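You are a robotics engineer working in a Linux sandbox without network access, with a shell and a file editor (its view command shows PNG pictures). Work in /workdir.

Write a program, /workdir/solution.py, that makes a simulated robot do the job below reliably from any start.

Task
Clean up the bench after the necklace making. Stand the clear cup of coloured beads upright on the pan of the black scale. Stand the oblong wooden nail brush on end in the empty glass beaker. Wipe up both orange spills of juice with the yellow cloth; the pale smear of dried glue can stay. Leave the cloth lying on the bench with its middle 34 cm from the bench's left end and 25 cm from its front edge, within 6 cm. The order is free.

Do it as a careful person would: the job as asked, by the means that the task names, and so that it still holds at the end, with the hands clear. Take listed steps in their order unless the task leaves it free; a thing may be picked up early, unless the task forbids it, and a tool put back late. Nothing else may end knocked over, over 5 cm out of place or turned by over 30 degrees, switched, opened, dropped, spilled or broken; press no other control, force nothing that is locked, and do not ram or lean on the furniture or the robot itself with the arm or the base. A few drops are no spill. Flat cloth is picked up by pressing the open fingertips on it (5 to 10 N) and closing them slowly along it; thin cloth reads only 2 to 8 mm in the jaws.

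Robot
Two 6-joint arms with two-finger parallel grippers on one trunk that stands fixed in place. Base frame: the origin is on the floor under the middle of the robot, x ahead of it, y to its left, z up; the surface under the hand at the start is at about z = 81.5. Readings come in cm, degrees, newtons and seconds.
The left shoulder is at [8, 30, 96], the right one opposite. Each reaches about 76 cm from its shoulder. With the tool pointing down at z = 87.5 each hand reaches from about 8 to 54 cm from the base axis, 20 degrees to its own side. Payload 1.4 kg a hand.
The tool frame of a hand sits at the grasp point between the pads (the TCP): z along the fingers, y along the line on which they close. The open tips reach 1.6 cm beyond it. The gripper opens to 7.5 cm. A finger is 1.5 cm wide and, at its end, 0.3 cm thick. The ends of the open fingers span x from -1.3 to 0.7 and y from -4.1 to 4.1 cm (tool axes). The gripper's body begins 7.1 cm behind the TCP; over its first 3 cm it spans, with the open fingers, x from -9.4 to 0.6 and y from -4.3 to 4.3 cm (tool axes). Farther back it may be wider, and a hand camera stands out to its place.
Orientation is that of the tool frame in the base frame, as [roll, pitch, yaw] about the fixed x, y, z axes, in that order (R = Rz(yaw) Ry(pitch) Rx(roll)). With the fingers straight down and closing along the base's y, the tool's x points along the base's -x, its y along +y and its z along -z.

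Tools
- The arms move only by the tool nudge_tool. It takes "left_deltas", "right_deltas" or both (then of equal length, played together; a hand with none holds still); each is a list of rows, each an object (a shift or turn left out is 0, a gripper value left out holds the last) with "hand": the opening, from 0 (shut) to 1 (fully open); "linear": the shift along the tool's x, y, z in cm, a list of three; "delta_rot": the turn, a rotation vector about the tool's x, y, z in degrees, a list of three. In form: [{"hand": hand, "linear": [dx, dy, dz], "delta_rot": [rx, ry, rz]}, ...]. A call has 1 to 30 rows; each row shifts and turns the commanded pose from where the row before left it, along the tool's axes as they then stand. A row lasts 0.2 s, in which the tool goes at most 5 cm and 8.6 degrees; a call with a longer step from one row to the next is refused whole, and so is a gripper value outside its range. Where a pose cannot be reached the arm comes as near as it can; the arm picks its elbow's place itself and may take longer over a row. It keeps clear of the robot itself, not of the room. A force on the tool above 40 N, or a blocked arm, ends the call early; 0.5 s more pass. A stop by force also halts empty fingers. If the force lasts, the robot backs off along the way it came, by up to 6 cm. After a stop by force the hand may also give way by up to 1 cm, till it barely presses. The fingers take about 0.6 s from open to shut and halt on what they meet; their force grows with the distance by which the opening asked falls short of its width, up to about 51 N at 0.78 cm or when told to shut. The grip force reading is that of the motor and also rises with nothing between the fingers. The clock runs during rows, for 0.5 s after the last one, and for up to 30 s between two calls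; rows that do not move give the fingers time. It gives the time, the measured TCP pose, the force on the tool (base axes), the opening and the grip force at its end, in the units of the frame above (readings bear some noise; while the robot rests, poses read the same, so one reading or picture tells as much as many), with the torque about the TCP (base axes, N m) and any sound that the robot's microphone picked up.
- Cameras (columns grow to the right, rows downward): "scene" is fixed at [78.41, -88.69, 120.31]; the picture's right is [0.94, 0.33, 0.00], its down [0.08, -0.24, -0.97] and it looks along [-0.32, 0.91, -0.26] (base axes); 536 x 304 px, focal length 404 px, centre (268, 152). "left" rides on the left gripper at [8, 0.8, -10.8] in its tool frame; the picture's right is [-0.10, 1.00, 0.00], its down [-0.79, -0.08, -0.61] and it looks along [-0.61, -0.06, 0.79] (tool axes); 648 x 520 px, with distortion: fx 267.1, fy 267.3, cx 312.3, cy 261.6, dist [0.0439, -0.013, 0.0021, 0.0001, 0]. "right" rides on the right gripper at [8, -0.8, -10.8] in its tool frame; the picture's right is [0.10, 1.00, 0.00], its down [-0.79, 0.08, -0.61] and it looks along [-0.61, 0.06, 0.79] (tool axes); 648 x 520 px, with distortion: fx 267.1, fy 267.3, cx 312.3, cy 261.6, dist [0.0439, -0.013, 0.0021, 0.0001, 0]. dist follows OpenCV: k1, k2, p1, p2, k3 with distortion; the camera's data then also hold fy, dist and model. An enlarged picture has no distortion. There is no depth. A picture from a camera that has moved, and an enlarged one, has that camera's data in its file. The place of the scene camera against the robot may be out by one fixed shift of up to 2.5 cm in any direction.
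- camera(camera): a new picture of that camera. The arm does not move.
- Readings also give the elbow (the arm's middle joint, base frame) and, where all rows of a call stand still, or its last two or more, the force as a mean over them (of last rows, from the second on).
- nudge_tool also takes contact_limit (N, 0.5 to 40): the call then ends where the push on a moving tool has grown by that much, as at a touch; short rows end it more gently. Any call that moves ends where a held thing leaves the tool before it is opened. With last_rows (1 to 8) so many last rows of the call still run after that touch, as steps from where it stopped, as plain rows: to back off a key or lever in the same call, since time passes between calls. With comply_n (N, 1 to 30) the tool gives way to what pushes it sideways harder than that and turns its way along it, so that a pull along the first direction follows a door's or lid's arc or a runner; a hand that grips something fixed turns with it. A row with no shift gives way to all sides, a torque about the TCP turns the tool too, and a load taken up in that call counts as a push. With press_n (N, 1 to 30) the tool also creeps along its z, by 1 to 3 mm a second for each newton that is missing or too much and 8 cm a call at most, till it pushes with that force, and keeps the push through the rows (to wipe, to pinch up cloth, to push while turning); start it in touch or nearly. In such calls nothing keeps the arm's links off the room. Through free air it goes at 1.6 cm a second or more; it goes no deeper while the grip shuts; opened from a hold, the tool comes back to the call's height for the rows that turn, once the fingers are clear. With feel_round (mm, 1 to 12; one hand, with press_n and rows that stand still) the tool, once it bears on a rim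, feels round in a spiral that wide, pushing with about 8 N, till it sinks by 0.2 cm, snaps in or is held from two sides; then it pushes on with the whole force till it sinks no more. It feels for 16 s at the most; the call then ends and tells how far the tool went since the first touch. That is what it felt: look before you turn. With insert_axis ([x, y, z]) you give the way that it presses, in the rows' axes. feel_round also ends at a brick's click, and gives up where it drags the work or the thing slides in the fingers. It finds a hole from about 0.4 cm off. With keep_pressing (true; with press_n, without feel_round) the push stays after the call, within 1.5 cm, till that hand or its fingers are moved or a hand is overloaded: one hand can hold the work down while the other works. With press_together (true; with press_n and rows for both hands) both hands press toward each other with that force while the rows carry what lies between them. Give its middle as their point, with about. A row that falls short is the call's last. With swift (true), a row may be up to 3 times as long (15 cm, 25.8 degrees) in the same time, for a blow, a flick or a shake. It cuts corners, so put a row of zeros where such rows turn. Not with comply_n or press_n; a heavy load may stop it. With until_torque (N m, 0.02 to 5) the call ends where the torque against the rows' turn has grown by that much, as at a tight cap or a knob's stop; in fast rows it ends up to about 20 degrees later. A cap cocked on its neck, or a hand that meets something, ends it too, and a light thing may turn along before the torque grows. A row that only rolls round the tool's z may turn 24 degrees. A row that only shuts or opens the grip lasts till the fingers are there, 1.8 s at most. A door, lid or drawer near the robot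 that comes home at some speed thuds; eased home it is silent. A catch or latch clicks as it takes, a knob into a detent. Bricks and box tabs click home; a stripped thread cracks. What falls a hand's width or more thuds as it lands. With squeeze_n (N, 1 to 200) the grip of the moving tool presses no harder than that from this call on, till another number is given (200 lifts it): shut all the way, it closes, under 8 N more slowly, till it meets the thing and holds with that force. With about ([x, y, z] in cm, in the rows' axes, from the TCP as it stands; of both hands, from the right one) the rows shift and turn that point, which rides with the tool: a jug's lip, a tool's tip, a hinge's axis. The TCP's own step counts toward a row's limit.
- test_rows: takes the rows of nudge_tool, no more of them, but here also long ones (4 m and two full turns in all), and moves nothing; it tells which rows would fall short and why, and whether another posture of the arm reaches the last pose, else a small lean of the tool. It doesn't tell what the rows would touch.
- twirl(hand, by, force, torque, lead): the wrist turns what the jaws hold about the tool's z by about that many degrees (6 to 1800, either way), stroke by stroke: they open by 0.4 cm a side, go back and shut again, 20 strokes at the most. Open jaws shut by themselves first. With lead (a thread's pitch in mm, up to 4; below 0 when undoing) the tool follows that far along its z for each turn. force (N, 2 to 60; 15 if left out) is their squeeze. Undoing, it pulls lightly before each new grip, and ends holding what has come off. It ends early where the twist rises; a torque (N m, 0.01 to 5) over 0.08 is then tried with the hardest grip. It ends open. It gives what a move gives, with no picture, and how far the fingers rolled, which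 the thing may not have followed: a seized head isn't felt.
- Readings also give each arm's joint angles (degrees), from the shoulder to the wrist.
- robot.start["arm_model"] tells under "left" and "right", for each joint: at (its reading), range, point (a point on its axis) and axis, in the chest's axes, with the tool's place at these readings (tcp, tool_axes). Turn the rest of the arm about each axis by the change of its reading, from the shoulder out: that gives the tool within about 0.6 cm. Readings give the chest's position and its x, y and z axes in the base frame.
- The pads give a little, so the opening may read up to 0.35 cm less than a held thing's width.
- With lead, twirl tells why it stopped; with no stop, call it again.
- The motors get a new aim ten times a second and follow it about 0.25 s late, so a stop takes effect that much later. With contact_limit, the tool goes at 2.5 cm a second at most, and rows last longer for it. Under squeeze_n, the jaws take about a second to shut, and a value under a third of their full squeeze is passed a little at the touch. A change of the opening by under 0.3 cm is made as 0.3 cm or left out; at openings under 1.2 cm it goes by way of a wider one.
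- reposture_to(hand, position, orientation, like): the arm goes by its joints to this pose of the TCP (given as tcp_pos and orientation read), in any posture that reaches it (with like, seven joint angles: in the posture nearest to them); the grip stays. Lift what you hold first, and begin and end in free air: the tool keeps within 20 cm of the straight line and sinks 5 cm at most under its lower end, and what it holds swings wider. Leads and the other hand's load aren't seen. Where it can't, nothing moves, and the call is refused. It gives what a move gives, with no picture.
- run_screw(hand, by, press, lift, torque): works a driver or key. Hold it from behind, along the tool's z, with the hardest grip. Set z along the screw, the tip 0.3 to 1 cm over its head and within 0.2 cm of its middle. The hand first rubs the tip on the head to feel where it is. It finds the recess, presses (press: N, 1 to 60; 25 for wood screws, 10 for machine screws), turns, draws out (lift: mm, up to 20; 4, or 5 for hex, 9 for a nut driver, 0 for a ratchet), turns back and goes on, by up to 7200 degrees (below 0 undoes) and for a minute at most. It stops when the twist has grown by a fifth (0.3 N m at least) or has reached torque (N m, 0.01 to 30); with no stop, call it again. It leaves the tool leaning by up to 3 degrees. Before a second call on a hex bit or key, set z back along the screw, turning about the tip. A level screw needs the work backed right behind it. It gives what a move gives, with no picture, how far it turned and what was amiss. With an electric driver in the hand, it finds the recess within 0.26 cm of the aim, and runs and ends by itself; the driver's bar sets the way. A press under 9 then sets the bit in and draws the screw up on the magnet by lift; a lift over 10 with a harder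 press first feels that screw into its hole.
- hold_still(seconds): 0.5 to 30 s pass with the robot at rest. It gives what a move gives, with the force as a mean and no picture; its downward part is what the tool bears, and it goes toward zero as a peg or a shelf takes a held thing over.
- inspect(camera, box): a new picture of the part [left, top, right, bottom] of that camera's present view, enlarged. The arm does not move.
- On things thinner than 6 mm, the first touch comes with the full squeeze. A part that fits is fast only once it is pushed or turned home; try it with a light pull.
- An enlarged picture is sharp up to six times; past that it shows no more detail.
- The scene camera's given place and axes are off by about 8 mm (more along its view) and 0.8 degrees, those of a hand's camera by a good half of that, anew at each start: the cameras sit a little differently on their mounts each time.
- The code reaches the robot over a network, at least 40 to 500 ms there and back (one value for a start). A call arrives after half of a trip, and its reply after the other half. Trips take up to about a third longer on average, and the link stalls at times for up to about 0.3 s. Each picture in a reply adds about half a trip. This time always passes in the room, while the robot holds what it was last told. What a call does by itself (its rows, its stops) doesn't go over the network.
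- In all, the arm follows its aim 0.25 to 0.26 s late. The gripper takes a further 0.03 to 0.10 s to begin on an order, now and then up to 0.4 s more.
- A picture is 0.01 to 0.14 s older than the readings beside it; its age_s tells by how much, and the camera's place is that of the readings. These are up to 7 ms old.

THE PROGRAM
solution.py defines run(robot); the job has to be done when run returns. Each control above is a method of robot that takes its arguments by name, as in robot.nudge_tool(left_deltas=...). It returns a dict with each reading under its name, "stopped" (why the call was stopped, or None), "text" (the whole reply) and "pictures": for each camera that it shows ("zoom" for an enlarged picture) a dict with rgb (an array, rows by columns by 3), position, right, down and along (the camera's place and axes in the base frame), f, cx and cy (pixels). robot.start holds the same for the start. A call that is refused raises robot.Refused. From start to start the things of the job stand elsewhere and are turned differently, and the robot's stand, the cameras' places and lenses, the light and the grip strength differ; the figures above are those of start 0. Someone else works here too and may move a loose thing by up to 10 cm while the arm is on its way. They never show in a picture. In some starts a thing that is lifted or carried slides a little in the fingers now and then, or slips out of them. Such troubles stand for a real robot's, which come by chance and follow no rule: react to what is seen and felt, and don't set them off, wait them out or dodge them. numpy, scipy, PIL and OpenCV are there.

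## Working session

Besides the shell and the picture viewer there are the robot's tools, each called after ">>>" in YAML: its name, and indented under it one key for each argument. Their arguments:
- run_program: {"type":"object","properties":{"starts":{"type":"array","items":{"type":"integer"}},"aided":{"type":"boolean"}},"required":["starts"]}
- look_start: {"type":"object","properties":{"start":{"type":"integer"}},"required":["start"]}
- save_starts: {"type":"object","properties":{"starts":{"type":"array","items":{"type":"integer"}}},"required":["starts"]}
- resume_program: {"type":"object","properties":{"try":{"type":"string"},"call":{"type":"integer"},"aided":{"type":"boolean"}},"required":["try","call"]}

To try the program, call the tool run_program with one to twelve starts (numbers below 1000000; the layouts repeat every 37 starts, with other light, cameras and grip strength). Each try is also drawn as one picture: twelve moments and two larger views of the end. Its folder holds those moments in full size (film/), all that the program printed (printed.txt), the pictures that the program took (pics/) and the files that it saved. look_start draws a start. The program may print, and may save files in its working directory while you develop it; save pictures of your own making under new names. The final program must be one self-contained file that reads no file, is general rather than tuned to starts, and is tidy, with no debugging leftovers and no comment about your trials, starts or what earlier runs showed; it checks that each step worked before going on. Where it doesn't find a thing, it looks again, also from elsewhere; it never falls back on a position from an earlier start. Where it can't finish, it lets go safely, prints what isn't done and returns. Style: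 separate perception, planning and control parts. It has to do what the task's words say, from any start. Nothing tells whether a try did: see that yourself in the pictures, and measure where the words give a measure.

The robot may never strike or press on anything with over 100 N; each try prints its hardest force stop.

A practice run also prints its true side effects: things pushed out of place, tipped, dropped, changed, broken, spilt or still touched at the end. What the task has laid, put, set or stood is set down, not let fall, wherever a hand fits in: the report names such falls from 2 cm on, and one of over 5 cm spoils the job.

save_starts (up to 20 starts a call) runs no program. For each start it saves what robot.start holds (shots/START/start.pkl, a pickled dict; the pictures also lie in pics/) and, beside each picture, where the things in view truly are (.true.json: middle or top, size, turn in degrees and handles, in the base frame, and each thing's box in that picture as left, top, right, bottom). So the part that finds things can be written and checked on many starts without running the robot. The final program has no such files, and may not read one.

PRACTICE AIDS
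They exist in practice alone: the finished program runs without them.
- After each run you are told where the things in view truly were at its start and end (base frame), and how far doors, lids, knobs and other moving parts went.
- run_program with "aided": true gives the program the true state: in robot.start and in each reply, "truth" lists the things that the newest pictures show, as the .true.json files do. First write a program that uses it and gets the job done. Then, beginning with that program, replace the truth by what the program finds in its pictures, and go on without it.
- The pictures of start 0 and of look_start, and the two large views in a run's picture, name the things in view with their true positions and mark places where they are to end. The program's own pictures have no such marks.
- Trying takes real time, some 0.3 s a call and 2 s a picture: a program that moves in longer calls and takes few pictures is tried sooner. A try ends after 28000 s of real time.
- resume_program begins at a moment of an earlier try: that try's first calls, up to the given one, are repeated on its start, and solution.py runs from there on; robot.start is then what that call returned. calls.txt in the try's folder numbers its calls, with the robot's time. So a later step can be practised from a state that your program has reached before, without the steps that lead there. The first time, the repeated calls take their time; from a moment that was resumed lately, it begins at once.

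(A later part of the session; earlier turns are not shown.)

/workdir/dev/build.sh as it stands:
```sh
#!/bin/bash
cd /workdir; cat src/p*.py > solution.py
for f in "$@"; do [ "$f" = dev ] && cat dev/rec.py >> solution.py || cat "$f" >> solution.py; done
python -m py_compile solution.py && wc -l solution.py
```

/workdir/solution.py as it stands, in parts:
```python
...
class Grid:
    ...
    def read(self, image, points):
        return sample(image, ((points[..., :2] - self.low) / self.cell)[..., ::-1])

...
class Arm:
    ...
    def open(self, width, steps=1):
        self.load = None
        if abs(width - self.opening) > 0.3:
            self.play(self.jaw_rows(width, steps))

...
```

View /workdir/view/a.png

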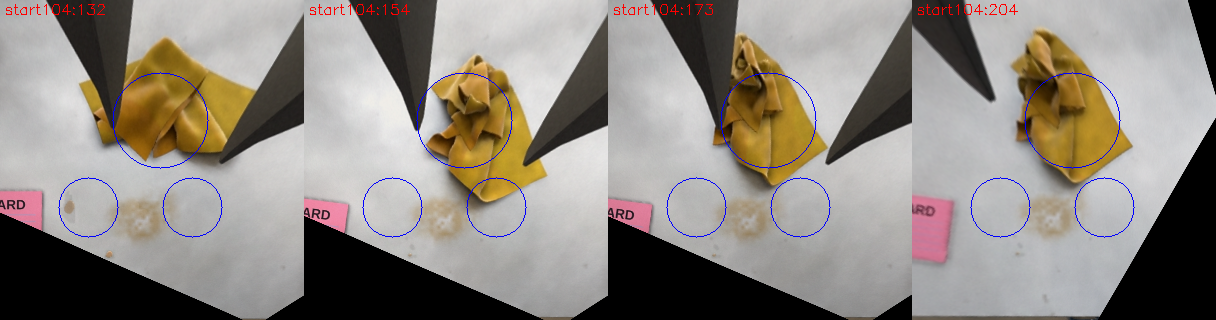

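```bash
cd /workdir && dev/build.sh && python3 - <<'EOF'
import ast,re,collections
s=open('solution.py').read(); t=ast.parse(s)
words=collections.Counter(re.findall(r'[A-Za-z_]\w*',s))
names=set()
for n in ast.walk(t):
    if isinstance(n,(ast.FunctionDef,ast.ClassDef)): names.add(n.name)
    if isinstance(n,ast.Name) and isinstance(n.ctx,ast.Store): names.add(n.id)
    if isinstance(n,ast.Attribute) and isinstance(n.ctx,ast.Store): names.add(n.attr)
    if isinstance(n,(ast.Import,ast.ImportFrom)): names|={a.asname or a.name for a in n.names}
print('used once:',[n for n in names if words[n]==1])
for f in [n for n in ast.walk(t) if isinstance(n,ast.FunctionDef)]:
    st={n.id for n in ast.walk(f) if isinstance(n,ast.Name) and isinstance(n.ctx,ast.Store)}|{a.arg for a in f.args.args}
    ld={n.id for n in ast.walk(f) if isinstance(n,ast.Name) and isinstance(n.ctx,ast.Load)}
    u=st-ld-{'_','self'}
    if u: print(f.name,u)
print('longest',max(map(len,s.splitlines())))
print([l.strip() for l in s.splitlines() if re.search(r'print\(|open\(["\']|truth|pickle|imwrite|sleep',l)])
EOF
sed -n 1,30p solution.py; grep -n "^# [A-Z]" solution.py; rm -rf /tmp/src_ctx7b; cp -r src /tmp/src_ctx7b; dev/build.sh dev
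```

```text
2045 solution.py
used once: ['__getitem__']
longest 106
['print(f"Planning anew: {news}.")', 'print(f"Looking again: {trouble}.")', 'print(f"Not done: {name}.")']
"""Clears the bench: cup onto the scale, brush into the beaker, spills wiped, cloth laid down.

Lengths are in cm and angles in degrees, in the robot's base frame unless said otherwise.
"""
import heapq
from collections import Counter
from dataclasses import dataclass, replace
from functools import partial

import cv2
import numpy as np
from scipy.optimize import least_squares
from scipy.spatial import cKDTree
from scipy.spatial.transform import Rotation

# ======================================================================================
# The job, the sizes of its things, and the robot's geometry
# ======================================================================================

BENCH_Z = 81.5
CLOTH_FROM_LEFT, CLOTH_FROM_FRONT = 34.0, 25.0

CUP_HEIGHT, CUP_RIM_RADIUS, CUP_FOOT_RADIUS, BEAD_LEVEL = 8.5, 3.7, 2.7, 2.8
BEAKER_HEIGHT, BEAKER_RADIUS = 9.5, 3.5
BRUSH_LENGTH, BRUSH_WIDTH, BRUSH_HEIGHT, BRUSH_BLOCK = 9.5, 3.6, 3.4, 1.9
SCALE_LENGTH, SCALE_WIDTH, SCALE_HEIGHT, PAN_WIDTH, PAN_OFFSET = 22.0, 17.0, 1.8, 14.0, 1.8
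STAMP_FOOT, STAMP_KNOB_RADIUS, STAMP_HEIGHT = (6.2, 3.2, 2.0), 1.7, 7.8

SIDES = ("left", "right")
FULL_OPENING = 7.5
17:# The job, the sizes of its things, and the robot's geometry
211:# Perception: pictures and where they were taken from
403:# Perception: finding the things
874:# Planning: obstacles, routes and grasps
1432:# Control: moving an arm and its hand
1622:# The job
2108 solution.py
```

>>> run_program:
  starts: [2003,2011,2019,2024,2030,2036,3100,3107,3113,3122,3128,3135]

```text
start 2003: the program ran to its end; ended at 357 s after 192 calls; force stops 0; side effects: none; picture: runs/028_start2003/film.png
truly, at the start (base frame, cm): bead cup middle [42.9, -19.4, 85.8], turned -107.0 degrees; kitchen scale pan top [61.8, -23.0, 83.3], turned -90.0 degrees; nail brush middle [42.0, 33.5, 83.2], turned 98.0 degrees; lab beaker middle [32.7, -14.8, 86.2], turned 4.0 degrees; cleaning cloth middle [56.2, 5.8, 81.6], its own corners [[43.9, 18.4, 81.6], [43.5, -5.5, 81.7], [67.7, -6.2, 81.6], [68.1, 17.7, 81.6]], 100% lying open; long workbench top [56.0, -45.0, 81.5], turned -90.0 degrees; index card middle [32.0, 27.0, 81.6], turned -90.0 degrees; kitchen scale tare button middle [51.4, -28.5, 83.4], slid to -0.0 (shut 0.0, open 0.2); rubber stamp middle [53.0, 30.0, 85.4], turned -90.0 degrees; plywood offcut middle [52.0, -34.0, 81.8], turned -40.0 degrees; kitchen scale middle [60.0, -23.0, 82.4], turned -90.0 degrees; ink pad middle [70.0, 26.0, 82.3], turned -90.0 degrees; battery charger middle [66.0, -45.0, 82.9], turned -90.0 degrees; battery tester middle [57.0, -60.0, 82.9], turned -98.0 degrees; test key middle [59.2, -60.3, 84.4], slid to -0.0 (shut 0.0, open 0.2); plywood offcut middle [73.0, -12.0, 81.8], turned -110.0 degrees
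truly, at the end (base frame, cm): bead cup middle [60.7, -23.2, 87.6], turned -136.0 degrees; kitchen scale pan top [61.8, -23.0, 83.3], turned -90.0 degrees; lab beaker middle [32.7, -14.8, 86.2], turned 4.0 degrees; cleaning cloth middle [46.1, 8.9, 82.5], its own corners [[41.8, 11.9, 82.6], [43.4, 13.9, 81.6], [40.9, 1.3, 81.6], [54.3, 8.7, 81.6]], 24% lying open; long workbench top [56.0, -45.0, 81.5], turned -90.0 degrees; index card middle [32.0, 27.0, 81.6], turned -90.0 degrees; plywood offcut middle [52.0, -34.0, 81.8], turned -40.0 degrees; battery tester middle [57.0, -60.0, 82.9], turned -98.0 degrees; rubber stamp middle [53.0, 30.0, 85.4], turned -90.0 degrees; test key middle [59.2, -60.3, 84.4], slid to -0.0 (shut 0.0, open 0.2); kitchen scale tare button middle [51.4, -28.5, 83.4], slid to -0.0 (shut 0.0, open 0.2); rechargeable battery middle [56.0, -70.2, 82.6], turned 0.0 degrees
truly, parts that move: kitchen scale tare button slides from 0 (shut) to 2 (open) mm: -0 at the start, -0 to -0 on the way, -0 at the end; test key slides from 0 (shut) to 2 (open) mm: -0 at the start, -0 to -0 on the way, -0 at the end; right spring contact slides from 0 (shut) to 4 (open) mm: -0 at the start, -0 to -0 on the way, -0 at the end; left spring contact slides from 0 (shut) to 4 (open) mm: -0 at the start, -0 to -0 on the way, -0 at the end; charger switch turns from -12 (shut) to 12 (open) degrees: -12 at the start, -12 to -12 on the way, -12 at the end; tester spring contact slides from 0 (shut) to 4 (open) mm: -0 at the start, -0 to -0 on the way, -0 at the end

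start 2011: the program ran to its end; ended at 296 s after 146 calls; force stops 0; side effects: none; picture: runs/028_start2011/film.png
truly, at the start (base frame, cm): bead cup middle [36.8, -11.2, 85.8], turned 47.0 degrees; kitchen scale pan top [61.8, -23.0, 83.3], turned -90.0 degrees; nail brush middle [43.9, 27.2, 83.2], turned 94.0 degrees; lab beaker middle [29.8, -23.4, 86.2], turned 63.0 degrees; cleaning cloth middle [56.2, 5.8, 81.6], its own corners [[43.9, 18.4, 81.6], [43.5, -5.5, 81.7], [67.7, -6.2, 81.6], [68.1, 17.7, 81.6]], 100% lying open; long workbench top [56.0, -45.0, 81.5], turned -90.0 degrees; index card middle [32.0, 27.0, 81.6], turned -90.0 degrees; kitchen scale tare button middle [51.4, -28.5, 83.4], slid to -0.0 (shut 0.0, open 0.2); rubber stamp middle [53.0, 30.0, 85.4], turned -90.0 degrees; plywood offcut middle [52.0, -34.0, 81.8], turned -40.0 degrees; kitchen scale middle [60.0, -23.0, 82.4], turned -90.0 degrees; left spring contact middle [61.1, -43.2, 84.1], slid to -0.0 (shut 0.0, open 0.4); right spring contact middle [61.1, -46.8, 84.1], slid to -0.0 (shut 0.0, open 0.4); ink pad middle [70.0, 26.0, 82.3], turned -90.0 degrees; battery charger middle [66.0, -45.0, 82.9], turned -90.0 degrees; battery tester middle [57.0, -60.0, 82.9], turned -98.0 degrees
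truly, at the end (base frame, cm): bead cup middle [59.4, -23.6, 87.6], turned 51.0 degrees; kitchen scale pan top [61.8, -23.0, 83.3], turned -90.0 degrees; nail brush middle [29.9, -22.2, 86.6], turned 170.0 degrees; lab beaker middle [29.9, -23.0, 86.2], turned 61.0 degrees; cleaning cloth middle [45.6, 7.4, 82.2], its own corners [[38.8, 7.2, 81.6], [41.0, 1.0, 82.4], [52.6, 1.9, 81.6], [46.6, 18.4, 81.6]], 31% lying open; long workbench top [56.0, -45.0, 81.5], turned -90.0 degrees; index card middle [32.0, 27.0, 81.6], turned -90.0 degrees; tester spring contact middle [52.1, -59.3, 84.1], slid to -0.0 (shut 0.0, open 0.4); plywood offcut middle [52.0, -34.0, 81.8], turned -40.0 degrees; rubber stamp middle [53.0, 30.0, 85.4], turned -90.0 degrees; battery tester middle [57.0, -60.0, 82.9], turned -98.0 degrees; kitchen scale tare button middle [51.4, -28.5, 83.4], slid to -0.0 (shut 0.0, open 0.2); test key middle [59.2, -60.3, 84.4], slid to -0.0 (shut 0.0, open 0.2); rechargeable battery middle [56.0, -70.2, 82.6], turned 0.0 degrees; right spring contact middle [61.1, -46.8, 84.1], slid to -0.0 (shut 0.0, open 0.4)
truly, parts that move: kitchen scale tare button slides from 0 (shut) to 2 (open) mm: -0 at the start, -0 to -0 on the way, -0 at the end; left spring contact slides from 0 (shut) to 4 (open) mm: -0 at the start, -0 to -0 on the way, -0 at the end; right spring contact slides from 0 (shut) to 4 (open) mm: -0 at the start, -0 to -0 on the way, -0 at the end; test key slides from 0 (shut) to 2 (open) mm: -0 at the start, -0 to -0 on the way, -0 at the end; tester spring contact slides from 0 (shut) to 4 (open) mm: -0 at the start, -0 to -0 on the way, -0 at the end; charger switch turns from -12 (shut) to 12 (open) degrees: -12 at the start, -12 to -12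 on the way, -12 at the end; tools drawer slides from 0 (shut) to 350 (open) mm: 0 at the start, 0 to 0 on the way, 0 at the end

start 2019: the program ran to its end; ended at 423 s after 211 calls; force stops 0; side effects: none; picture: runs/028_start2019/film.png
truly, at the start (base frame, cm): bead cup middle [38.5, -34.9, 85.8], turned -24.0 degrees; kitchen scale pan top [61.8, -33.0, 83.3], turned -90.0 degrees; nail brush middle [43.9, 19.1, 83.2], turned -47.0 degrees; lab beaker middle [26.3, -21.8, 86.2], turned -138.0 degrees; cleaning cloth middle [56.2, -4.2, 81.6], its own corners [[43.9, 8.4, 81.6], [43.5, -15.5, 81.7], [67.7, -16.2, 81.6], [68.1, 7.7, 81.6]], 100% lying open; index card middle [32.0, 17.0, 81.6], turned -90.0 degrees; rubber stamp middle [53.0, 20.0, 85.4], turned -90.0 degrees; plywood offcut middle [52.0, -44.0, 81.8], turned -40.0 degrees; kitchen scale tare button middle [51.4, -38.5, 83.4], slid to -0.0 (shut 0.0, open 0.2); ink pad middle [70.0, 16.0, 82.3], turned -90.0 degrees; rechargeable battery middle [56.0, -80.2, 82.6], turned 0.0 degrees; battery tray middle [56.0, -84.0, 82.4], turned -90.0 degrees; rechargeable battery middle [56.0, -84.2, 82.6], turned 0.0 degrees; kitchen scale middle [60.0, -33.0, 82.4], turned -90.0 degrees; rechargeable battery middle [56.0, -88.2, 82.6], turned 0.0 degrees
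truly, at the end (base frame, cm): bead cup middle [60.7, -32.7, 87.6], turned -45.0 degrees; kitchen scale pan top [61.8, -33.0, 83.3], turned -90.0 degrees; nail brush middle [26.5, -21.5, 86.6], turned -71.0 degrees; lab beaker middle [26.3, -21.8, 86.2], turned -139.0 degrees; cleaning cloth middle [43.1, -2.2, 82.6], its own corners [[36.0, -1.2, 81.9], [39.1, 3.1, 81.7], [41.2, -10.7, 81.6], [45.7, 5.6, 81.6]], 27% lying open; long workbench top [56.0, -55.0, 81.5], turned -90.0 degrees; plywood offcut middle [52.0, -44.0, 81.8], turned -40.0 degrees; kitchen scale tare button middle [51.4, -38.5, 83.4], slid to -0.0 (shut 0.0, open 0.2); index card middle [32.9, 19.2, 81.6], turned -71.0 degrees; tester spring contact middle [52.1, -69.3, 84.1], slid to -0.0 (shut 0.0, open 0.4)
truly, parts that move: kitchen scale tare button slides from 0 (shut) to 2 (open) mm: -0 at the start, -0 to -0 on the way, -0 at the end; left spring contact slides from 0 (shut) to 4 (open) mm: -0 at the start, -0 to -0 on the way, -0 at the end; right spring contact slides from 0 (shut) to 4 (open) mm: -0 at the start, -0 to -0 on the way, -0 at the end; charger switch turns from -12 (shut) to 12 (open) degrees: -12 at the start, -12 to -12 on the way, -12 at the end; tester spring contact slides from 0 (shut) to 4 (open) mm: -0 at the start, -0 to -0 on the way, -0 at the end; test key slides from 0 (shut) to 2 (open) mm: -0 at the start, -0 to -0 on the way, -0 at the end

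start 2024: the program ran to its end; ended at 435 s after 196 calls; force stops 0; side effects: none; picture: runs/028_start2024/film.png
truly, at the start (base frame, cm): bead cup middle [39.6, -20.1, 85.8], turned -83.0 degrees; kitchen scale pan top [61.8, -23.0, 83.3], turned -90.0 degrees; nail brush middle [45.6, 29.9, 83.2], turned 96.0 degrees; lab beaker middle [29.6, -21.8, 86.2], turned 164.0 degrees; cleaning cloth middle [56.2, 5.8, 81.6], its own corners [[43.9, 18.4, 81.6], [43.5, -5.5, 81.7], [67.7, -6.2, 81.6], [68.1, 17.7, 81.6]], 100% lying open; long workbench top [56.0, -45.0, 81.5], turned -90.0 degrees; index card middle [32.0, 27.0, 81.6], turned -90.0 degrees; kitchen scale tare button middle [51.4, -28.5, 83.4], slid to -0.0 (shut 0.0, open 0.2); rubber stamp middle [53.0, 30.0, 85.4], turned -90.0 degrees; plywood offcut middle [52.0, -34.0, 81.8], turned -40.0 degrees; kitchen scale middle [60.0, -23.0, 82.4], turned -90.0 degrees; left spring contact middle [61.1, -43.2, 84.1], slid to -0.0 (shut 0.0, open 0.4); right spring contact middle [61.1, -46.8, 84.1], slid to -0.0 (shut 0.0, open 0.4); ink pad middle [70.0, 26.0, 82.3], turned -90.0 degrees; battery charger middle [66.0, -45.0, 82.9], turned -90.0 degrees; battery tester middle [57.0, -60.0, 82.9], turned -98.0 degrees
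truly, at the end (base frame, cm): bead cup middle [59.8, -23.5, 87.6], turned -68.0 degrees; kitchen scale pan top [61.8, -23.0, 83.3], turned -90.0 degrees; nail brush middle [30.0, -20.9, 86.6], turned -51.0 degrees; lab beaker middle [29.8, -21.6, 86.2], turned 166.0 degrees; cleaning cloth middle [44.9, 4.3, 82.9], its own corners [[41.1, 7.9, 83.5], [41.3, 7.4, 82.6], [40.6, 3.6, 83.3], [51.8, 5.9, 81.6]], 19% lying open; long workbench top [56.0, -45.0, 81.5], turned -90.0 degrees; index card middle [30.7, 28.2, 81.6], turned -101.0 degrees; plywood offcut middle [52.0, -34.0, 81.8], turned -40.0 degrees; battery tester middle [57.0, -60.0, 82.9], turned -98.0 degrees; test key middle [59.2, -60.3, 84.4], slid to -0.0 (shut 0.0, open 0.2); kitchen scale tare button middle [51.4, -28.5, 83.4], slid to -0.0 (shut 0.0, open 0.2); rubber stamp middle [53.0, 30.0, 85.4], turned -90.0 degrees; rechargeable battery middle [56.0, -70.2, 82.6], turned 0.0 degrees; right spring contact middle [61.1, -46.8, 84.1], slid to -0.0 (shut 0.0, open 0.4)
truly, parts that move: kitchen scale tare button slides from 0 (shut) to 2 (open) mm: -0 at the start, -0 to -0 on the way, -0 at the end; left spring contact slides from 0 (shut) to 4 (open) mm: -0 at the start, -0 to -0 on the way, -0 at the end; right spring contact slides from 0 (shut) to 4 (open) mm: -0 at the start, -0 to -0 on the way, -0 at the end; test key slides from 0 (shut) to 2 (open) mm: -0 at the start, -0 to -0 on the way, -0 at the end; charger switch turns from -12 (shut) to 12 (open) degrees: -12 at the start, -12 to -12 on the way, -12 at the end; tester spring contact slides from 0 (shut) to 4 (open) mm: -0 at the start, -0 to -0 on the way, -0 at the end

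start 2030: the program ran to its end; ended at 491 s after 222 calls; force stops 0; side effects: none; picture: runs/028_start2030/film.png
truly, at the start (base frame, cm): bead cup middle [39.1, -23.3, 85.8], turned 86.0 degrees; kitchen scale pan top [61.8, -38.0, 83.3], turned -90.0 degrees; nail brush middle [42.4, 11.8, 83.2], turned -37.0 degrees; lab beaker middle [31.6, -21.2, 86.2], turned -48.0 degrees; cleaning cloth middle [56.2, -9.2, 81.6], its own corners [[43.9, 3.4, 81.6], [43.5, -20.5, 81.7], [67.7, -21.2, 81.6], [68.1, 2.7, 81.6]], 100% lying open; kitchen scale middle [60.0, -38.0, 82.4], turned -90.0 degrees; kitchen scale tare button middle [51.4, -43.5, 83.4], slid to -0.0 (shut 0.0, open 0.2); plywood offcut middle [52.0, -49.0, 81.8], turned -40.0 degrees; rubber stamp middle [53.0, 15.0, 85.4], turned -90.0 degrees; index card middle [32.0, 12.0, 81.6], turned -90.0 degrees; plywood offcut middle [73.0, -27.0, 81.8], turned -110.0 degrees; battery charger middle [66.0, -60.0, 82.9], turned -90.0 degrees; ink pad middle [70.0, 11.0, 82.3], turned -90.0 degrees; tools drawer middle [36.2, -7.0, 55.4], slid to 0.0 (shut 0.0, open 35.0)
truly, at the end (base frame, cm): bead cup middle [60.7, -37.9, 87.6], turned 47.0 degrees; kitchen scale pan top [61.8, -38.0, 83.3], turned -90.0 degrees; nail brush middle [31.9, -24.4, 86.6], turned 119.0 degrees; lab beaker middle [31.7, -24.7, 86.2], turned -46.0 degrees; cleaning cloth middle [45.4, -7.0, 82.9], its own corners [[40.9, -4.7, 83.2], [38.9, -7.4, 82.8], [42.4, -14.6, 81.6], [52.3, -5.5, 81.8]], 21% lying open; long workbench top [56.0, -60.0, 81.5], turned -90.0 degrees; kitchen scale tare button middle [51.4, -43.5, 83.4], slid to -0.0 (shut 0.0, open 0.2); plywood offcut middle [52.0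, -49.0, 81.8], turned -40.0 degrees
truly, parts that move: kitchen scale tare button slides from 0 (shut) to 2 (open) mm: -0 at the start, -0 to -0 on the way, -0 at the end; tools drawer slides from 0 (shut) to 350 (open) mm: 0 at the start, 0 to 0 on the way, 0 at the end; right spring contact slides from 0 (shut) to 4 (open) mm: -0 at the start, -0 to -0 on the way, -0 at the end; tester spring contact slides from 0 (shut) to 4 (open) mm: -0 at the start, -0 to -0 on the way, -0 at the end; test key slides from 0 (shut) to 2 (open) mm: -0 at the start, -0 to -0 on the way, -0 at the end; left spring contact slides from 0 (shut) to 4 (open) mm: -0 at the start, -0 to -0 on the way, -0 at the end; charger switch turns from -12 (shut) to 12 (open) degrees: -12 at the start, -12 to -12 on the way, -12 at the end

start 2036: the program ran to its end; ended at 294 s after 161 calls; force stops 0; side effects: none; picture: runs/028_start2036/film.png
truly, at the start (base frame, cm): bead cup middle [40.9, 15.2, 85.8], turned -125.0 degrees; kitchen scale pan top [61.8, 7.0, 83.3], turned -90.0 degrees; nail brush middle [45.9, 55.5, 83.2], turned 55.0 degrees; lab beaker middle [24.6, 16.5, 86.2], turned -31.0 degrees; cleaning cloth middle [56.2, 35.8, 81.6], its own corners [[43.9, 48.4, 81.6], [43.5, 24.5, 81.7], [67.7, 23.8, 81.6], [68.1, 47.7, 81.6]], 100% lying open; long workbench top [56.0, -15.0, 81.5], turned -90.0 degrees; tester spring contact middle [52.1, -29.3, 84.1], slid to -0.0 (shut 0.0, open 0.4); battery tester middle [57.0, -30.0, 82.9], turned -98.0 degrees; battery tray middle [56.0, -44.0, 82.4], turned -90.0 degrees; rechargeable battery middle [56.0, -48.2, 82.6], turned 0.0 degrees; right spring contact middle [61.1, -16.8, 84.1], slid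 to -0.0 (shut 0.0, open 0.4); left spring contact middle [61.1, -13.2, 84.1], slid to -0.0 (shut 0.0, open 0.4); plywood offcut middle [52.0, -4.0, 81.8], turned -40.0 degrees; battery charger middle [66.0, -15.0, 82.9], turned -90.0 degrees; kitchen scale tare button middle [51.4, 1.5, 83.4], slid to -0.0 (shut 0.0, open 0.2); kitchen scale middle [60.0, 7.0, 82.4], turned -90.0 degrees
truly, at the end (base frame, cm): bead cup middle [60.0, 6.9, 87.6], turned -91.0 degrees; kitchen scale pan top [61.8, 7.0, 83.3], turned -90.0 degrees; nail brush middle [25.2, 16.7, 86.6], turned 98.0 degrees; lab beaker middle [24.7, 16.5, 86.2], turned -31.0 degrees; cleaning cloth middle [45.9, 37.9, 82.3], its own corners [[39.9, 38.2, 81.6], [39.8, 36.6, 81.6], [50.2, 29.6, 81.6], [47.9, 48.5, 81.6]], 32% lying open; long workbench top [56.0, -15.0, 81.5], turned -90.0 degrees; index card middle [32.0, 57.0, 81.6], turned -90.0 degrees; cross screwdriver middle [50.0, -63.0, 83.0], turned -84.0 degrees; rubber stamp middle [53.0, 60.0, 85.4], turned -90.0 degrees; battery tray middle [56.0, -44.0, 82.4], turned -90.0 degrees; tester spring contact middle [52.1, -29.3, 84.1], slid to -0.0 (shut 0.0, open 0.4)
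truly, parts that move: tester spring contact slides from 0 (shut) to 4 (open) mm: -0 at the start, -0 to -0 on the way, -0 at the end; right spring contact slides from 0 (shut) to 4 (open) mm: -0 at the start, -0 to -0 on the way, -0 at the end; left spring contact slides from 0 (shut) to 4 (open) mm: -0 at the start, -0 to -0 on the way, -0 at the end; kitchen scale tare button slides from 0 (shut) to 2 (open) mm: -0 at the start, -0 to -0 on the way, -0 at the end; charger switch turns from -12 (shut) to 12 (open) degrees: -12 at the start, -12 to -12 on the way, -12 at the end; test key slides from 0 (shut) to 2 (open) mm: -0 at the start, -0 to -0 on the way, -0 at the end

start 3100: the program ran to its end; ended at 315 s after 160 calls; force stops 0; side effects: none; picture: runs/028_start3100/film.png
truly, at the start (base frame, cm): bead cup middle [35.8, -9.7, 85.8], turned -85.0 degrees; kitchen scale pan top [61.8, -23.0, 83.3], turned -90.0 degrees; nail brush middle [43.5, 26.9, 83.2], turned 149.0 degrees; lab beaker middle [33.4, -22.9, 86.2], turned 20.0 degrees; cleaning cloth middle [56.2, 5.8, 81.6], its own corners [[43.9, 18.4, 81.6], [43.5, -5.5, 81.7], [67.7, -6.2, 81.6], [68.1, 17.7, 81.6]], 100% lying open; index card middle [32.0, 27.0, 81.6], turned -90.0 degrees; kitchen scale tare button middle [51.4, -28.5, 83.4], slid to -0.0 (shut 0.0, open 0.2); rubber stamp middle [53.0, 30.0, 85.4], turned -90.0 degrees; plywood offcut middle [52.0, -34.0, 81.8], turned -40.0 degrees; kitchen scale middle [60.0, -23.0, 82.4], turned -90.0 degrees; ink pad middle [70.0, 26.0, 82.3], turned -90.0 degrees; battery tester middle [57.0, -60.0, 82.9], turned -98.0 degrees; test key middle [59.2, -60.3, 84.4], slid to -0.0 (shut 0.0, open 0.2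); plywood offcut middle [73.0, -12.0, 81.8], turned -110.0 degrees; controller board middle [71.0, -56.0, 82.0], turned -70.0 degrees
truly, at the end (base frame, cm): bead cup middle [61.0, -22.2, 87.6], turned -139.0 degrees; kitchen scale pan top [61.8, -23.0, 83.3], turned -90.0 degrees; nail brush middle [33.4, -22.3, 86.6], turned -67.0 degrees; lab beaker middle [33.4, -22.8, 86.2], turned 21.0 degrees; cleaning cloth middle [45.7, 7.0, 82.4], its own corners [[39.5, 7.6, 81.9], [39.8, 7.3, 81.9], [49.9, -2.0, 81.6], [48.8, 16.9, 81.6]], 32% lying open; index card middle [32.0, 27.0, 81.6], turned -90.0 degrees; tester spring contact middle [52.1, -59.3, 84.1], slid to -0.0 (shut 0.0, open 0.4); plywood offcut middle [52.0, -34.0, 81.8], turned -40.0 degrees; battery tester middle [57.0, -60.0, 82.9], turned -98.0 degrees; rubber stamp middle [53.0, 30.0, 85.4], turned -90.0 degrees; kitchen scale tare button middle [51.4, -28.5, 83.4], slid to -0.0 (shut 0.0, open 0.2); test key middle [59.2, -60.3, 84.4], slid to -0.0 (shut 0.0, open 0.2); rechargeable battery middle [56.0, -70.2, 82.6], turned 0.0 degrees
truly, parts that move: kitchen scale tare button slides from 0 (shut) to 2 (open) mm: -0 at the start, -0 to -0 on the way, -0 at the end; test key slides from 0 (shut) to 2 (open) mm: -0 at the start, -0 to -0 on the way, -0 at the end; left spring contact slides from 0 (shut) to 4 (open) mm: -0 at the start, -0 to -0 on the way, -0 at the end; right spring contact slides from 0 (shut) to 4 (open) mm: -0 at the start, -0 to -0 on the way, -0 at the end; charger switch turns from -12 (shut) to 12 (open) degrees: -12 at the start, -12 to -12 on the way, -12 at the end; tester spring contact slides from 0 (shut) to 4 (open) mm: -0 at the start, -0 to -0 on the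 way, -0 at the end

start 3107: the program ran to its end; ended at 349 s after 178 calls; force stops 0; side effects: none; picture: runs/028_start3107/film.png
truly, at the start (base frame, cm): bead cup middle [40.5, -41.3, 85.8], turned -88.0 degrees; kitchen scale pan top [61.8, -38.0, 83.3], turned -90.0 degrees; nail brush middle [44.6, 19.9, 83.2], turned 94.0 degrees; lab beaker middle [33.0, -24.6, 86.2], turned 29.0 degrees; cleaning cloth middle [56.2, -9.2, 81.6], its own corners [[43.9, 3.4, 81.6], [43.5, -20.5, 81.7], [67.7, -21.2, 81.6], [68.1, 2.7, 81.6]], 100% lying open; long workbench top [56.0, -60.0, 81.5], turned -90.0 degrees; rubber stamp middle [53.0, 15.0, 85.4], turned -90.0 degrees; index card middle [32.0, 12.0, 81.6], turned -90.0 degrees; plywood offcut middle [52.0, -49.0, 81.8], turned -40.0 degrees; ink pad middle [70.0, 11.0, 82.3], turned -90.0 degrees; battery tester middle [57.0, -75.0, 82.9], turned -98.0 degrees; rechargeable battery middle [56.0, -85.2, 82.6], turned 0.0 degrees; kitchen scale middle [60.0, -38.0, 82.4], turned -90.0 degrees; battery charger middle [66.0, -60.0, 82.9], turned -90.0 degrees; battery tray middle [56.0, -89.0, 82.4], turned -90.0 degrees; rechargeable battery middle [56.0, -89.2, 82.6], turned 0.0 degrees
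truly, at the end (base frame, cm): bead cup middle [60.4, -38.3, 87.6], turned -117.0 degrees; kitchen scale pan top [61.8, -38.0, 83.3], turned -90.0 degrees; nail brush middle [33.7, -24.6, 86.6], turned -57.0 degrees; lab beaker middle [33.0, -24.5, 86.2], turned 29.0 degrees; cleaning cloth middle [43.6, -10.2, 82.6], its own corners [[40.8, -5.3, 82.7], [38.5, -6.9, 82.6], [39.8, -16.4, 81.6], [48.9, -5.2, 81.6]], 22% lying open; long workbench top [56.0, -60.0, 81.5], turned -90.0 degrees; plywood offcut middle [52.0, -49.0, 81.8], turned -40.0 degrees
truly, parts that move: charger switch turns from -12 (shut) to 12 (open) degrees: -12 at the start, -12 to -12 on the way, -12 at the end; kitchen scale tare button slides from 0 (shut) to 2 (open) mm: -0 at the start, -0 to -0 on the way, -0 at the end; left spring contact slides from 0 (shut) to 4 (open) mm: -0 at the start, -0 to -0 on the way, -0 at the end; right spring contact slides from 0 (shut) to 4 (open) mm: -0 at the start, -0 to -0 on the way, -0 at the end; tester spring contact slides from 0 (shut) to 4 (open) mm: -0 at the start, -0 to -0 on the way, -0 at the end; test key slides from 0 (shut) to 2 (open) mm: -0 at the start, -0 to -0 on the way, -0 at the end

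start 3113: the program ran to its end; ended at 365 s after 191 calls; force stops 0; side effects: none; picture: runs/028_start3113/film.png
truly, at the start (base frame, cm): bead cup middle [42.9, -19.4, 85.8], turned -107.0 degrees; kitchen scale pan top [61.8, -23.0, 83.3], turned -90.0 degrees; nail brush middle [42.0, 33.5, 83.2], turned 98.0 degrees; lab beaker middle [32.7, -14.8, 86.2], turned 4.0 degrees; cleaning cloth middle [56.2, 5.8, 81.6], its own corners [[43.9, 18.4, 81.6], [43.5, -5.5, 81.7], [67.7, -6.2, 81.6], [68.1, 17.7, 81.6]], 100% lying open; long workbench top [56.0, -45.0, 81.5], turned -90.0 degrees; index card middle [32.0, 27.0, 81.6], turned -90.0 degrees; kitchen scale tare button middle [51.4, -28.5, 83.4], slid to -0.0 (shut 0.0, open 0.2); rubber stamp middle [53.0, 30.0, 85.4], turned -90.0 degrees; plywood offcut middle [52.0, -34.0, 81.8], turned -40.0 degrees; kitchen scale middle [60.0, -23.0, 82.4], turned -90.0 degrees; ink pad middle [70.0, 26.0, 82.3], turned -90.0 degrees; battery charger middle [66.0, -45.0, 82.9], turned -90.0 degrees; charger switch middle [69.5, -47.7, 84.6], turned to -12.0 degrees (shut -12.0, open 12.0); battery tester middle [57.0, -60.0, 82.9], turned -98.0 degrees; test key middle [59.2, -60.3, 84.4], slid to -0.0 (shut 0.0, open 0.2)
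truly, at the end (base frame, cm): bead cup middle [59.8, -23.0, 87.6], turned -142.0 degrees; kitchen scale pan top [61.8, -23.0, 83.3], turned -90.0 degrees; nail brush middle [33.4, -15.0, 86.6], turned -50.0 degrees; lab beaker middle [32.9, -14.9, 86.2], turned 3.0 degrees; cleaning cloth middle [43.7, 7.2, 82.4], its own corners [[37.6, 8.7, 82.7], [38.4, 7.3, 82.7], [40.8, -1.7, 81.6], [51.3, 14.1, 81.6]], 29% lying open; long workbench top [56.0, -45.0, 81.5], turned -90.0 degrees; index card middle [32.0, 27.0, 81.6], turned -90.0 degrees; plywood offcut middle [52.0, -34.0, 81.8], turned -40.0 degrees; battery tester middle [57.0, -60.0, 82.9], turned -98.0 degrees; rubber stamp middle [53.0, 30.0, 85.4], turned -90.0 degrees; test key middle [59.2, -60.3, 84.4], slid to -0.0 (shut 0.0, open 0.2); kitchen scale tare button middle [51.4, -28.5, 83.4], slid to -0.0 (shut 0.0, open 0.2); rechargeable battery middle [56.0, -70.2, 82.6], turned 0.0 degrees
truly, parts that move: kitchen scale tare button slides from 0 (shut) to 2 (open) mm: -0 at the start, -0 to -0 on the way, -0 at the end; charger switch turns from -12 (shut) to 12 (open) degrees: -12 at the start, -12 to -12 on the way, -12 at the end; test key slides from 0 (shut) to 2 (open) mm: -0 at the start, -0 to -0 on the way, -0 at the end; right spring contact slides from 0 (shut) to 4 (open) mm: -0 at the start, -0 to -0 on the way, -0 at the end; left spring contact slides from 0 (shut) to 4 (open) mm: -0 at the start, -0 to -0 on the way, -0 at the end; tester spring contact slides from 0 (shut) to 4 (open) mm: -0 at the start, -0 to -0 on the way, -0 at the end

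start 3122: the program ran to its end; ended at 495 s after 214 calls; force stops 0; side effects: none; picture: runs/028_start3122/film.png
truly, at the start (base frame, cm): bead cup middle [42.8, -34.0, 85.8], turned 88.0 degrees; kitchen scale pan top [61.8, -33.0, 83.3], turned -90.0 degrees; nail brush middle [41.7, 22.1, 83.2], turned 10.0 degrees; lab beaker middle [31.6, -20.5, 86.2], turned 88.0 degrees; cleaning cloth middle [56.2, -4.2, 81.6], its own corners [[43.9, 8.4, 81.6], [43.5, -15.5, 81.7], [67.7, -16.2, 81.6], [68.1, 7.7, 81.6]], 100% lying open; long workbench top [56.0, -55.0, 81.5], turned -90.0 degrees; index card middle [32.0, 17.0, 81.6], turned -90.0 degrees; rubber stamp middle [53.0, 20.0, 85.4], turned -90.0 degrees; plywood offcut middle [52.0, -44.0, 81.8], turned -40.0 degrees; kitchen scale tare button middle [51.4, -38.5, 83.4], slid to -0.0 (shut 0.0, open 0.2); ink pad middle [70.0, 16.0, 82.3], turned -90.0 degrees; battery tester middle [57.0, -70.0, 82.9], turned -98.0 degrees; battery tray middle [56.0, -84.0, 82.4], turned -90.0 degrees; rechargeable battery middle [56.0, -84.2, 82.6], turned 0.0 degrees; battery charger middle [66.0, -55.0, 82.9], turned -90.0 degrees; rechargeable battery middle [56.0, -88.2, 82.6], turned 0.0 degrees
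truly, at the end (base frame, cm): bead cup middle [59.9, -33.0, 87.6], turned 68.0 degrees; kitchen scale pan top [61.8, -33.0, 83.3], turned -90.0 degrees; nail brush middle [31.6, -19.8, 86.6], turned 51.0 degrees; lab beaker middle [31.6, -20.4, 86.2], turned 89.0 degrees; cleaning cloth middle [47.7, -3.5, 82.4], its own corners [[44.6, -0.9, 84.4], [44.1, 0.9, 81.6], [38.0, -12.6, 81.6], [58.4, -1.3, 82.1]], 32% lying open; long workbench top [56.0, -55.0, 81.5], turned -90.0 degrees; plywood offcut middle [52.0, -44.0, 81.8], turned -40.0 degrees; kitchen scale tare button middle [51.4, -38.5, 83.4], slid to -0.0 (shut 0.0, open 0.2); index card middle [32.0, 17.0, 81.6], turned -90.0 degrees
truly, parts that move: kitchen scale tare button slides from 0 (shut) to 2 (open) mm: -0 at the start, -0 to -0 on the way, -0 at the end; left spring contact slides from 0 (shut) to 4 (open) mm: -0 at the start, -0 to -0 on the way, -0 at the end; right spring contact slides from 0 (shut) to 4 (open) mm: -0 at the start, -0 to -0 on the way, -0 at the end; charger switch turns from -12 (shut) to 12 (open) degrees: -12 at the start, -12 to -12 on the way, -12 at the end; tester spring contact slides from 0 (shut) to 4 (open) mm: -0 at the start, -0 to -0 on the way, -0 at the end; test key slides from 0 (shut) to 2 (open) mm: -0 at the start, -0 to -0 on the way, -0 at the end

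start 3128: the program ran to its end; ended at 289 s after 154 calls; force stops 0; side effects: none; picture: runs/028_start3128/film.png
truly, at the start (base frame, cm): bead cup middle [41.1, -28.8, 85.8], turned 163.0 degrees; kitchen scale pan top [61.8, -33.0, 83.3], turned -90.0 degrees; nail brush middle [44.8, 17.8, 83.2], turned -78.0 degrees; lab beaker middle [27.9, -21.5, 86.2], turned -25.0 degrees; cleaning cloth middle [56.2, -4.2, 81.6], its own corners [[43.9, 8.4, 81.6], [43.5, -15.5, 81.7], [67.7, -16.2, 81.6], [68.1, 7.7, 81.6]], 100% lying open; long workbench top [56.0, -55.0, 81.5], turned -90.0 degrees; index card middle [32.0, 17.0, 81.6], turned -90.0 degrees; rubber stamp middle [53.0, 20.0, 85.4], turned -90.0 degrees; plywood offcut middle [52.0, -44.0, 81.8], turned -40.0 degrees; ink pad middle [70.0, 16.0, 82.3], turned -90.0 degrees; kitchen scale tare button middle [51.4, -38.5, 83.4], slid to -0.0 (shut 0.0, open 0.2); battery tester middle [57.0, -70.0, 82.9], turned -98.0 degrees; battery tray middle [56.0, -84.0, 82.4], turned -90.0 degrees; battery charger middle [66.0, -55.0, 82.9], turned -90.0 degrees; kitchen scale middle [60.0, -33.0, 82.4], turned -90.0 degrees
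truly, at the end (base frame, cm): bead cup middle [59.6, -32.7, 87.6], turned 132.0 degrees; kitchen scale pan top [61.8, -33.0, 83.3], turned -90.0 degrees; nail brush middle [27.9, -21.0, 86.6], turned 109.0 degrees; lab beaker middle [28.0, -21.4, 86.2], turned -24.0 degrees; cleaning cloth middle [45.6, -3.4, 82.3], its own corners [[41.4, 0.5, 81.6], [39.8, -8.0, 82.5], [43.7, -16.0, 81.6], [54.3, 4.8, 81.6]], 40% lying open; long workbench top [56.0, -55.0, 81.5], turned -90.0 degrees; plywood offcut middle [52.0, -44.0, 81.8], turned -40.0 degrees; kitchen scale tare button middle [51.4, -38.5, 83.4], slid to -0.0 (shut 0.0, open 0.2); index card middle [32.0, 17.0, 81.6], turned -90.0 degrees
truly, parts that move: kitchen scale tare button slides from 0 (shut) to 2 (open) mm: -0 at the start, -0 to -0 on the way, -0 at the end; left spring contact slides from 0 (shut) to 4 (open) mm: -0 at the start, -0 to -0 on the way, -0 at the end; right spring contact slides from 0 (shut) to 4 (open) mm: -0 at the start, -0 to -0 on the way, -0 at the end; charger switch turns from -12 (shut) to 12 (open) degrees: -12 at the start, -12 to -12 on the way, -12 at the end; tester spring contact slides from 0 (shut) to 4 (open) mm: -0 at the start, -0 to -0 on the way, -0 at the end; test key slides from 0 (shut) to 2 (open) mm: -0 at the start, -0 to -0 on the way, -0 at the end

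start 3135: the program ran to its end; ended at 343 s after 184 calls; force stops 0; side effects: none; picture: runs/028_start3135/film.png
truly, at the start (base frame, cm): bead cup middle [36.2, -23.3, 85.8], turned 164.0 degrees; kitchen scale pan top [61.8, -23.0, 83.3], turned -90.0 degrees; nail brush middle [45.9, 26.6, 83.2], turned -54.0 degrees; lab beaker middle [27.4, -12.0, 86.2], turned 129.0 degrees; cleaning cloth middle [56.2, 5.8, 81.6], its own corners [[43.9, 18.4, 81.6], [43.5, -5.5, 81.7], [67.7, -6.2, 81.6], [68.1, 17.7, 81.6]], 100% lying open; long workbench top [56.0, -45.0, 81.5], turned -90.0 degrees; kitchen scale tare button middle [51.4, -28.5, 83.4], slid to -0.0 (shut 0.0, open 0.2); plywood offcut middle [52.0, -34.0, 81.8], turned -40.0 degrees; index card middle [32.0, 27.0, 81.6], turned -90.0 degrees; kitchen scale middle [60.0, -23.0, 82.4], turned -90.0 degrees; rubber stamp middle [53.0, 30.0, 85.4], turned -90.0 degrees; right spring contact middle [61.1, -46.8, 84.1], slid to -0.0 (shut 0.0, open 0.4); battery charger middle [66.0, -45.0, 82.9], turned -90.0 degrees; charger switch middle [69.5, -47.7, 84.6], turned to -12.0 degrees (shut -12.0, open 12.0); ink pad middle [70.0, 26.0, 82.3], turned -90.0 degrees; plywood offcut middle [73.0, -12.0, 81.8], turned -110.0 degrees
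truly, at the end (base frame, cm): bead cup middle [60.8, -22.5, 87.6], turned 133.0 degrees; kitchen scale pan top [61.8, -23.0, 83.3], turned -90.0 degrees; nail brush middle [27.3, -11.6, 86.6], turned 111.0 degrees; lab beaker middle [27.4, -12.0, 86.2], turned 129.0 degrees; cleaning cloth middle [45.6, 6.0, 82.8], its own corners [[42.0, 8.6, 83.6], [38.0, 8.1, 82.2], [48.2, -0.2, 81.6], [48.8, 12.2, 81.6]], 20% lying open; long workbench top [56.0, -45.0, 81.5], turned -90.0 degrees; index card middle [31.5, 26.9, 81.6], turned -95.0 degrees; plywood offcut middle [52.0, -34.0, 81.8], turned -40.0 degrees; battery tester middle [57.0, -60.0, 82.9], turned -98.0 degrees; kitchen scale tare button middle [51.4, -28.5, 83.4], slid to -0.0 (shut 0.0, open 0.2); rubber stamp middle [53.0, 30.0, 85.4], turned -90.0 degrees; test key middle [59.2, -60.3, 84.4], slid to -0.0 (shut 0.0, open 0.2); rechargeable battery middle [56.0, -70.2, 82.6], turned 0.0 degrees
truly, parts that move: kitchen scale tare button slides from 0 (shut) to 2 (open) mm: -0 at the start, -0 to -0 on the way, -0 at the end; right spring contact slides from 0 (shut) to 4 (open) mm: -0 at the start, -0 to -0 on the way, -0 at the end; charger switch turns from -12 (shut) to 12 (open) degrees: -12 at the start, -12 to -12 on the way, -12 at the end; test key slides from 0 (shut) to 2 (open) mm: -0 at the start, -0 to -0 on the way, -0 at the end; tester spring contact slides from 0 (shut) to 4 (open) mm: -0 at the start, -0 to -0 on the way, -0 at the end; left spring contact slides from 0 (shut) to 4 (open) mm: -0 at the start, -0 to -0 on the way, -0 at the end
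```

```bash
cd /workdir && python3 dev/sum.py 028; python3 dev/endv.py $(ls runs | grep ^028_)
```

```text
028_start2036 cg 0.53 18.4; bg 3.5 44.9; TURN; bg 3.5 44.9; rim 0.64; J 43.81 A563; pinch 0.22; J 0.0 A178; END 293s real 794 cpu 27
028_start2011 cg 0.47 19.8; bg 3.5 46.2; rim 0.65; J 43.0 A569; pinch 0.2; J 0.0 A173; END 296s real 802 cpu 20
028_start3128 cg 0.49 19.7; 
   !59 Planning anew: the brush has moved.
     bg 3.51 46.2; rim 1.0; J 43.83 A554; pinch 0.22; J 0.0 A209; END 289s real 811 cpu 20
028_start3100 cg 0.46 18.0; bg 3.53 55.0; TURN; bg 3.5 54.6; rim 1.0; J 42.84 A554; pinch 0.2; J 0.14 A170; END 314s real 824 cpu 23
028_start3135 cg 0.43 17.3; bg 3.53 52.4; TURN; bg 3.5 53.1; rim 1.0; J 43.74 A560; pinch 0.29; J 2.36 A193; pinch 0.36; J 0.0 A116; END 343s real 1441 cpu 24
028_start3107 cg 0.44 17.2; bg 3.51 52.1; rim 0.89; J 43.02 A563; pinch 0.21; J 3.15 A160; pinch 0.46; J 0.0 A131; END 349s real 1453 cpu 21
028_start3113 cg 0.48 19.3; bg 3.49 46.5; rim 0.93; J 43.76 A544; pinch 0.22; J 0.32 A165; pinch 0.54; J 0.0 A143; pinch 0.48; J 0.0 A164; END 365s real 1695 cpu 22
028_start2024 cg 0.46 16.7; bg 3.5 51.0; rim 0.93; J 42.55 A554; pinch 0.21; J 2.52 A216; pinch 0.28; J 0.36 A111; J 0.47 A112; 
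   !139 Planning anew: the cloth is not under the fingers.
     pinch 0.41; J 0.0 A106; END 435s real 1748 cpu 24
028_start3122 cg 0.5 17.8; 
   !60 Planning anew: the brush has moved.
     bg 3.53 45.6; TURN; bg 3.5 45.7; rim 0.83; J 43.31 A553; pinch 0.2; J 2.52 A214; pinch 0.31; J 0.0 A179; pinch 0.39; J 0.0 A172; END 494s real 1751 cpu 28
028_start2003 cg 0.48 19.5; bg 3.5 45.6; rim 0.91; J 43.02 A549; pinch 0.2; J 4.18 A171; pinch 0.34; J 0.0 A148; pinch 0.62; J 0.0 A125; END 357s real 1721 cpu 22
028_start2019 cg 0.5 18.5; bg 3.53 54.7; TURN; bg 3.5 54.7; rim 0.99; J 42.32 A545; pinch 0.22; J 0.58 A213; pinch 0.31; J 0.0 A158; pinch 0.47; J 0.0 A141; END 423s real 1775 cpu 25
028_start2030 cg 0.45 17.5; bg 3.53 51.7; TURN; bg 3.53 51.7; rim 1.0; J 43.85 A551; PUSH; pinch 0.59; J 5.6 A174; pinch 0.53; J 0.25 A141; pinch 0.7; J 0.25 A114; END 491s real 1792 cpu 27
```

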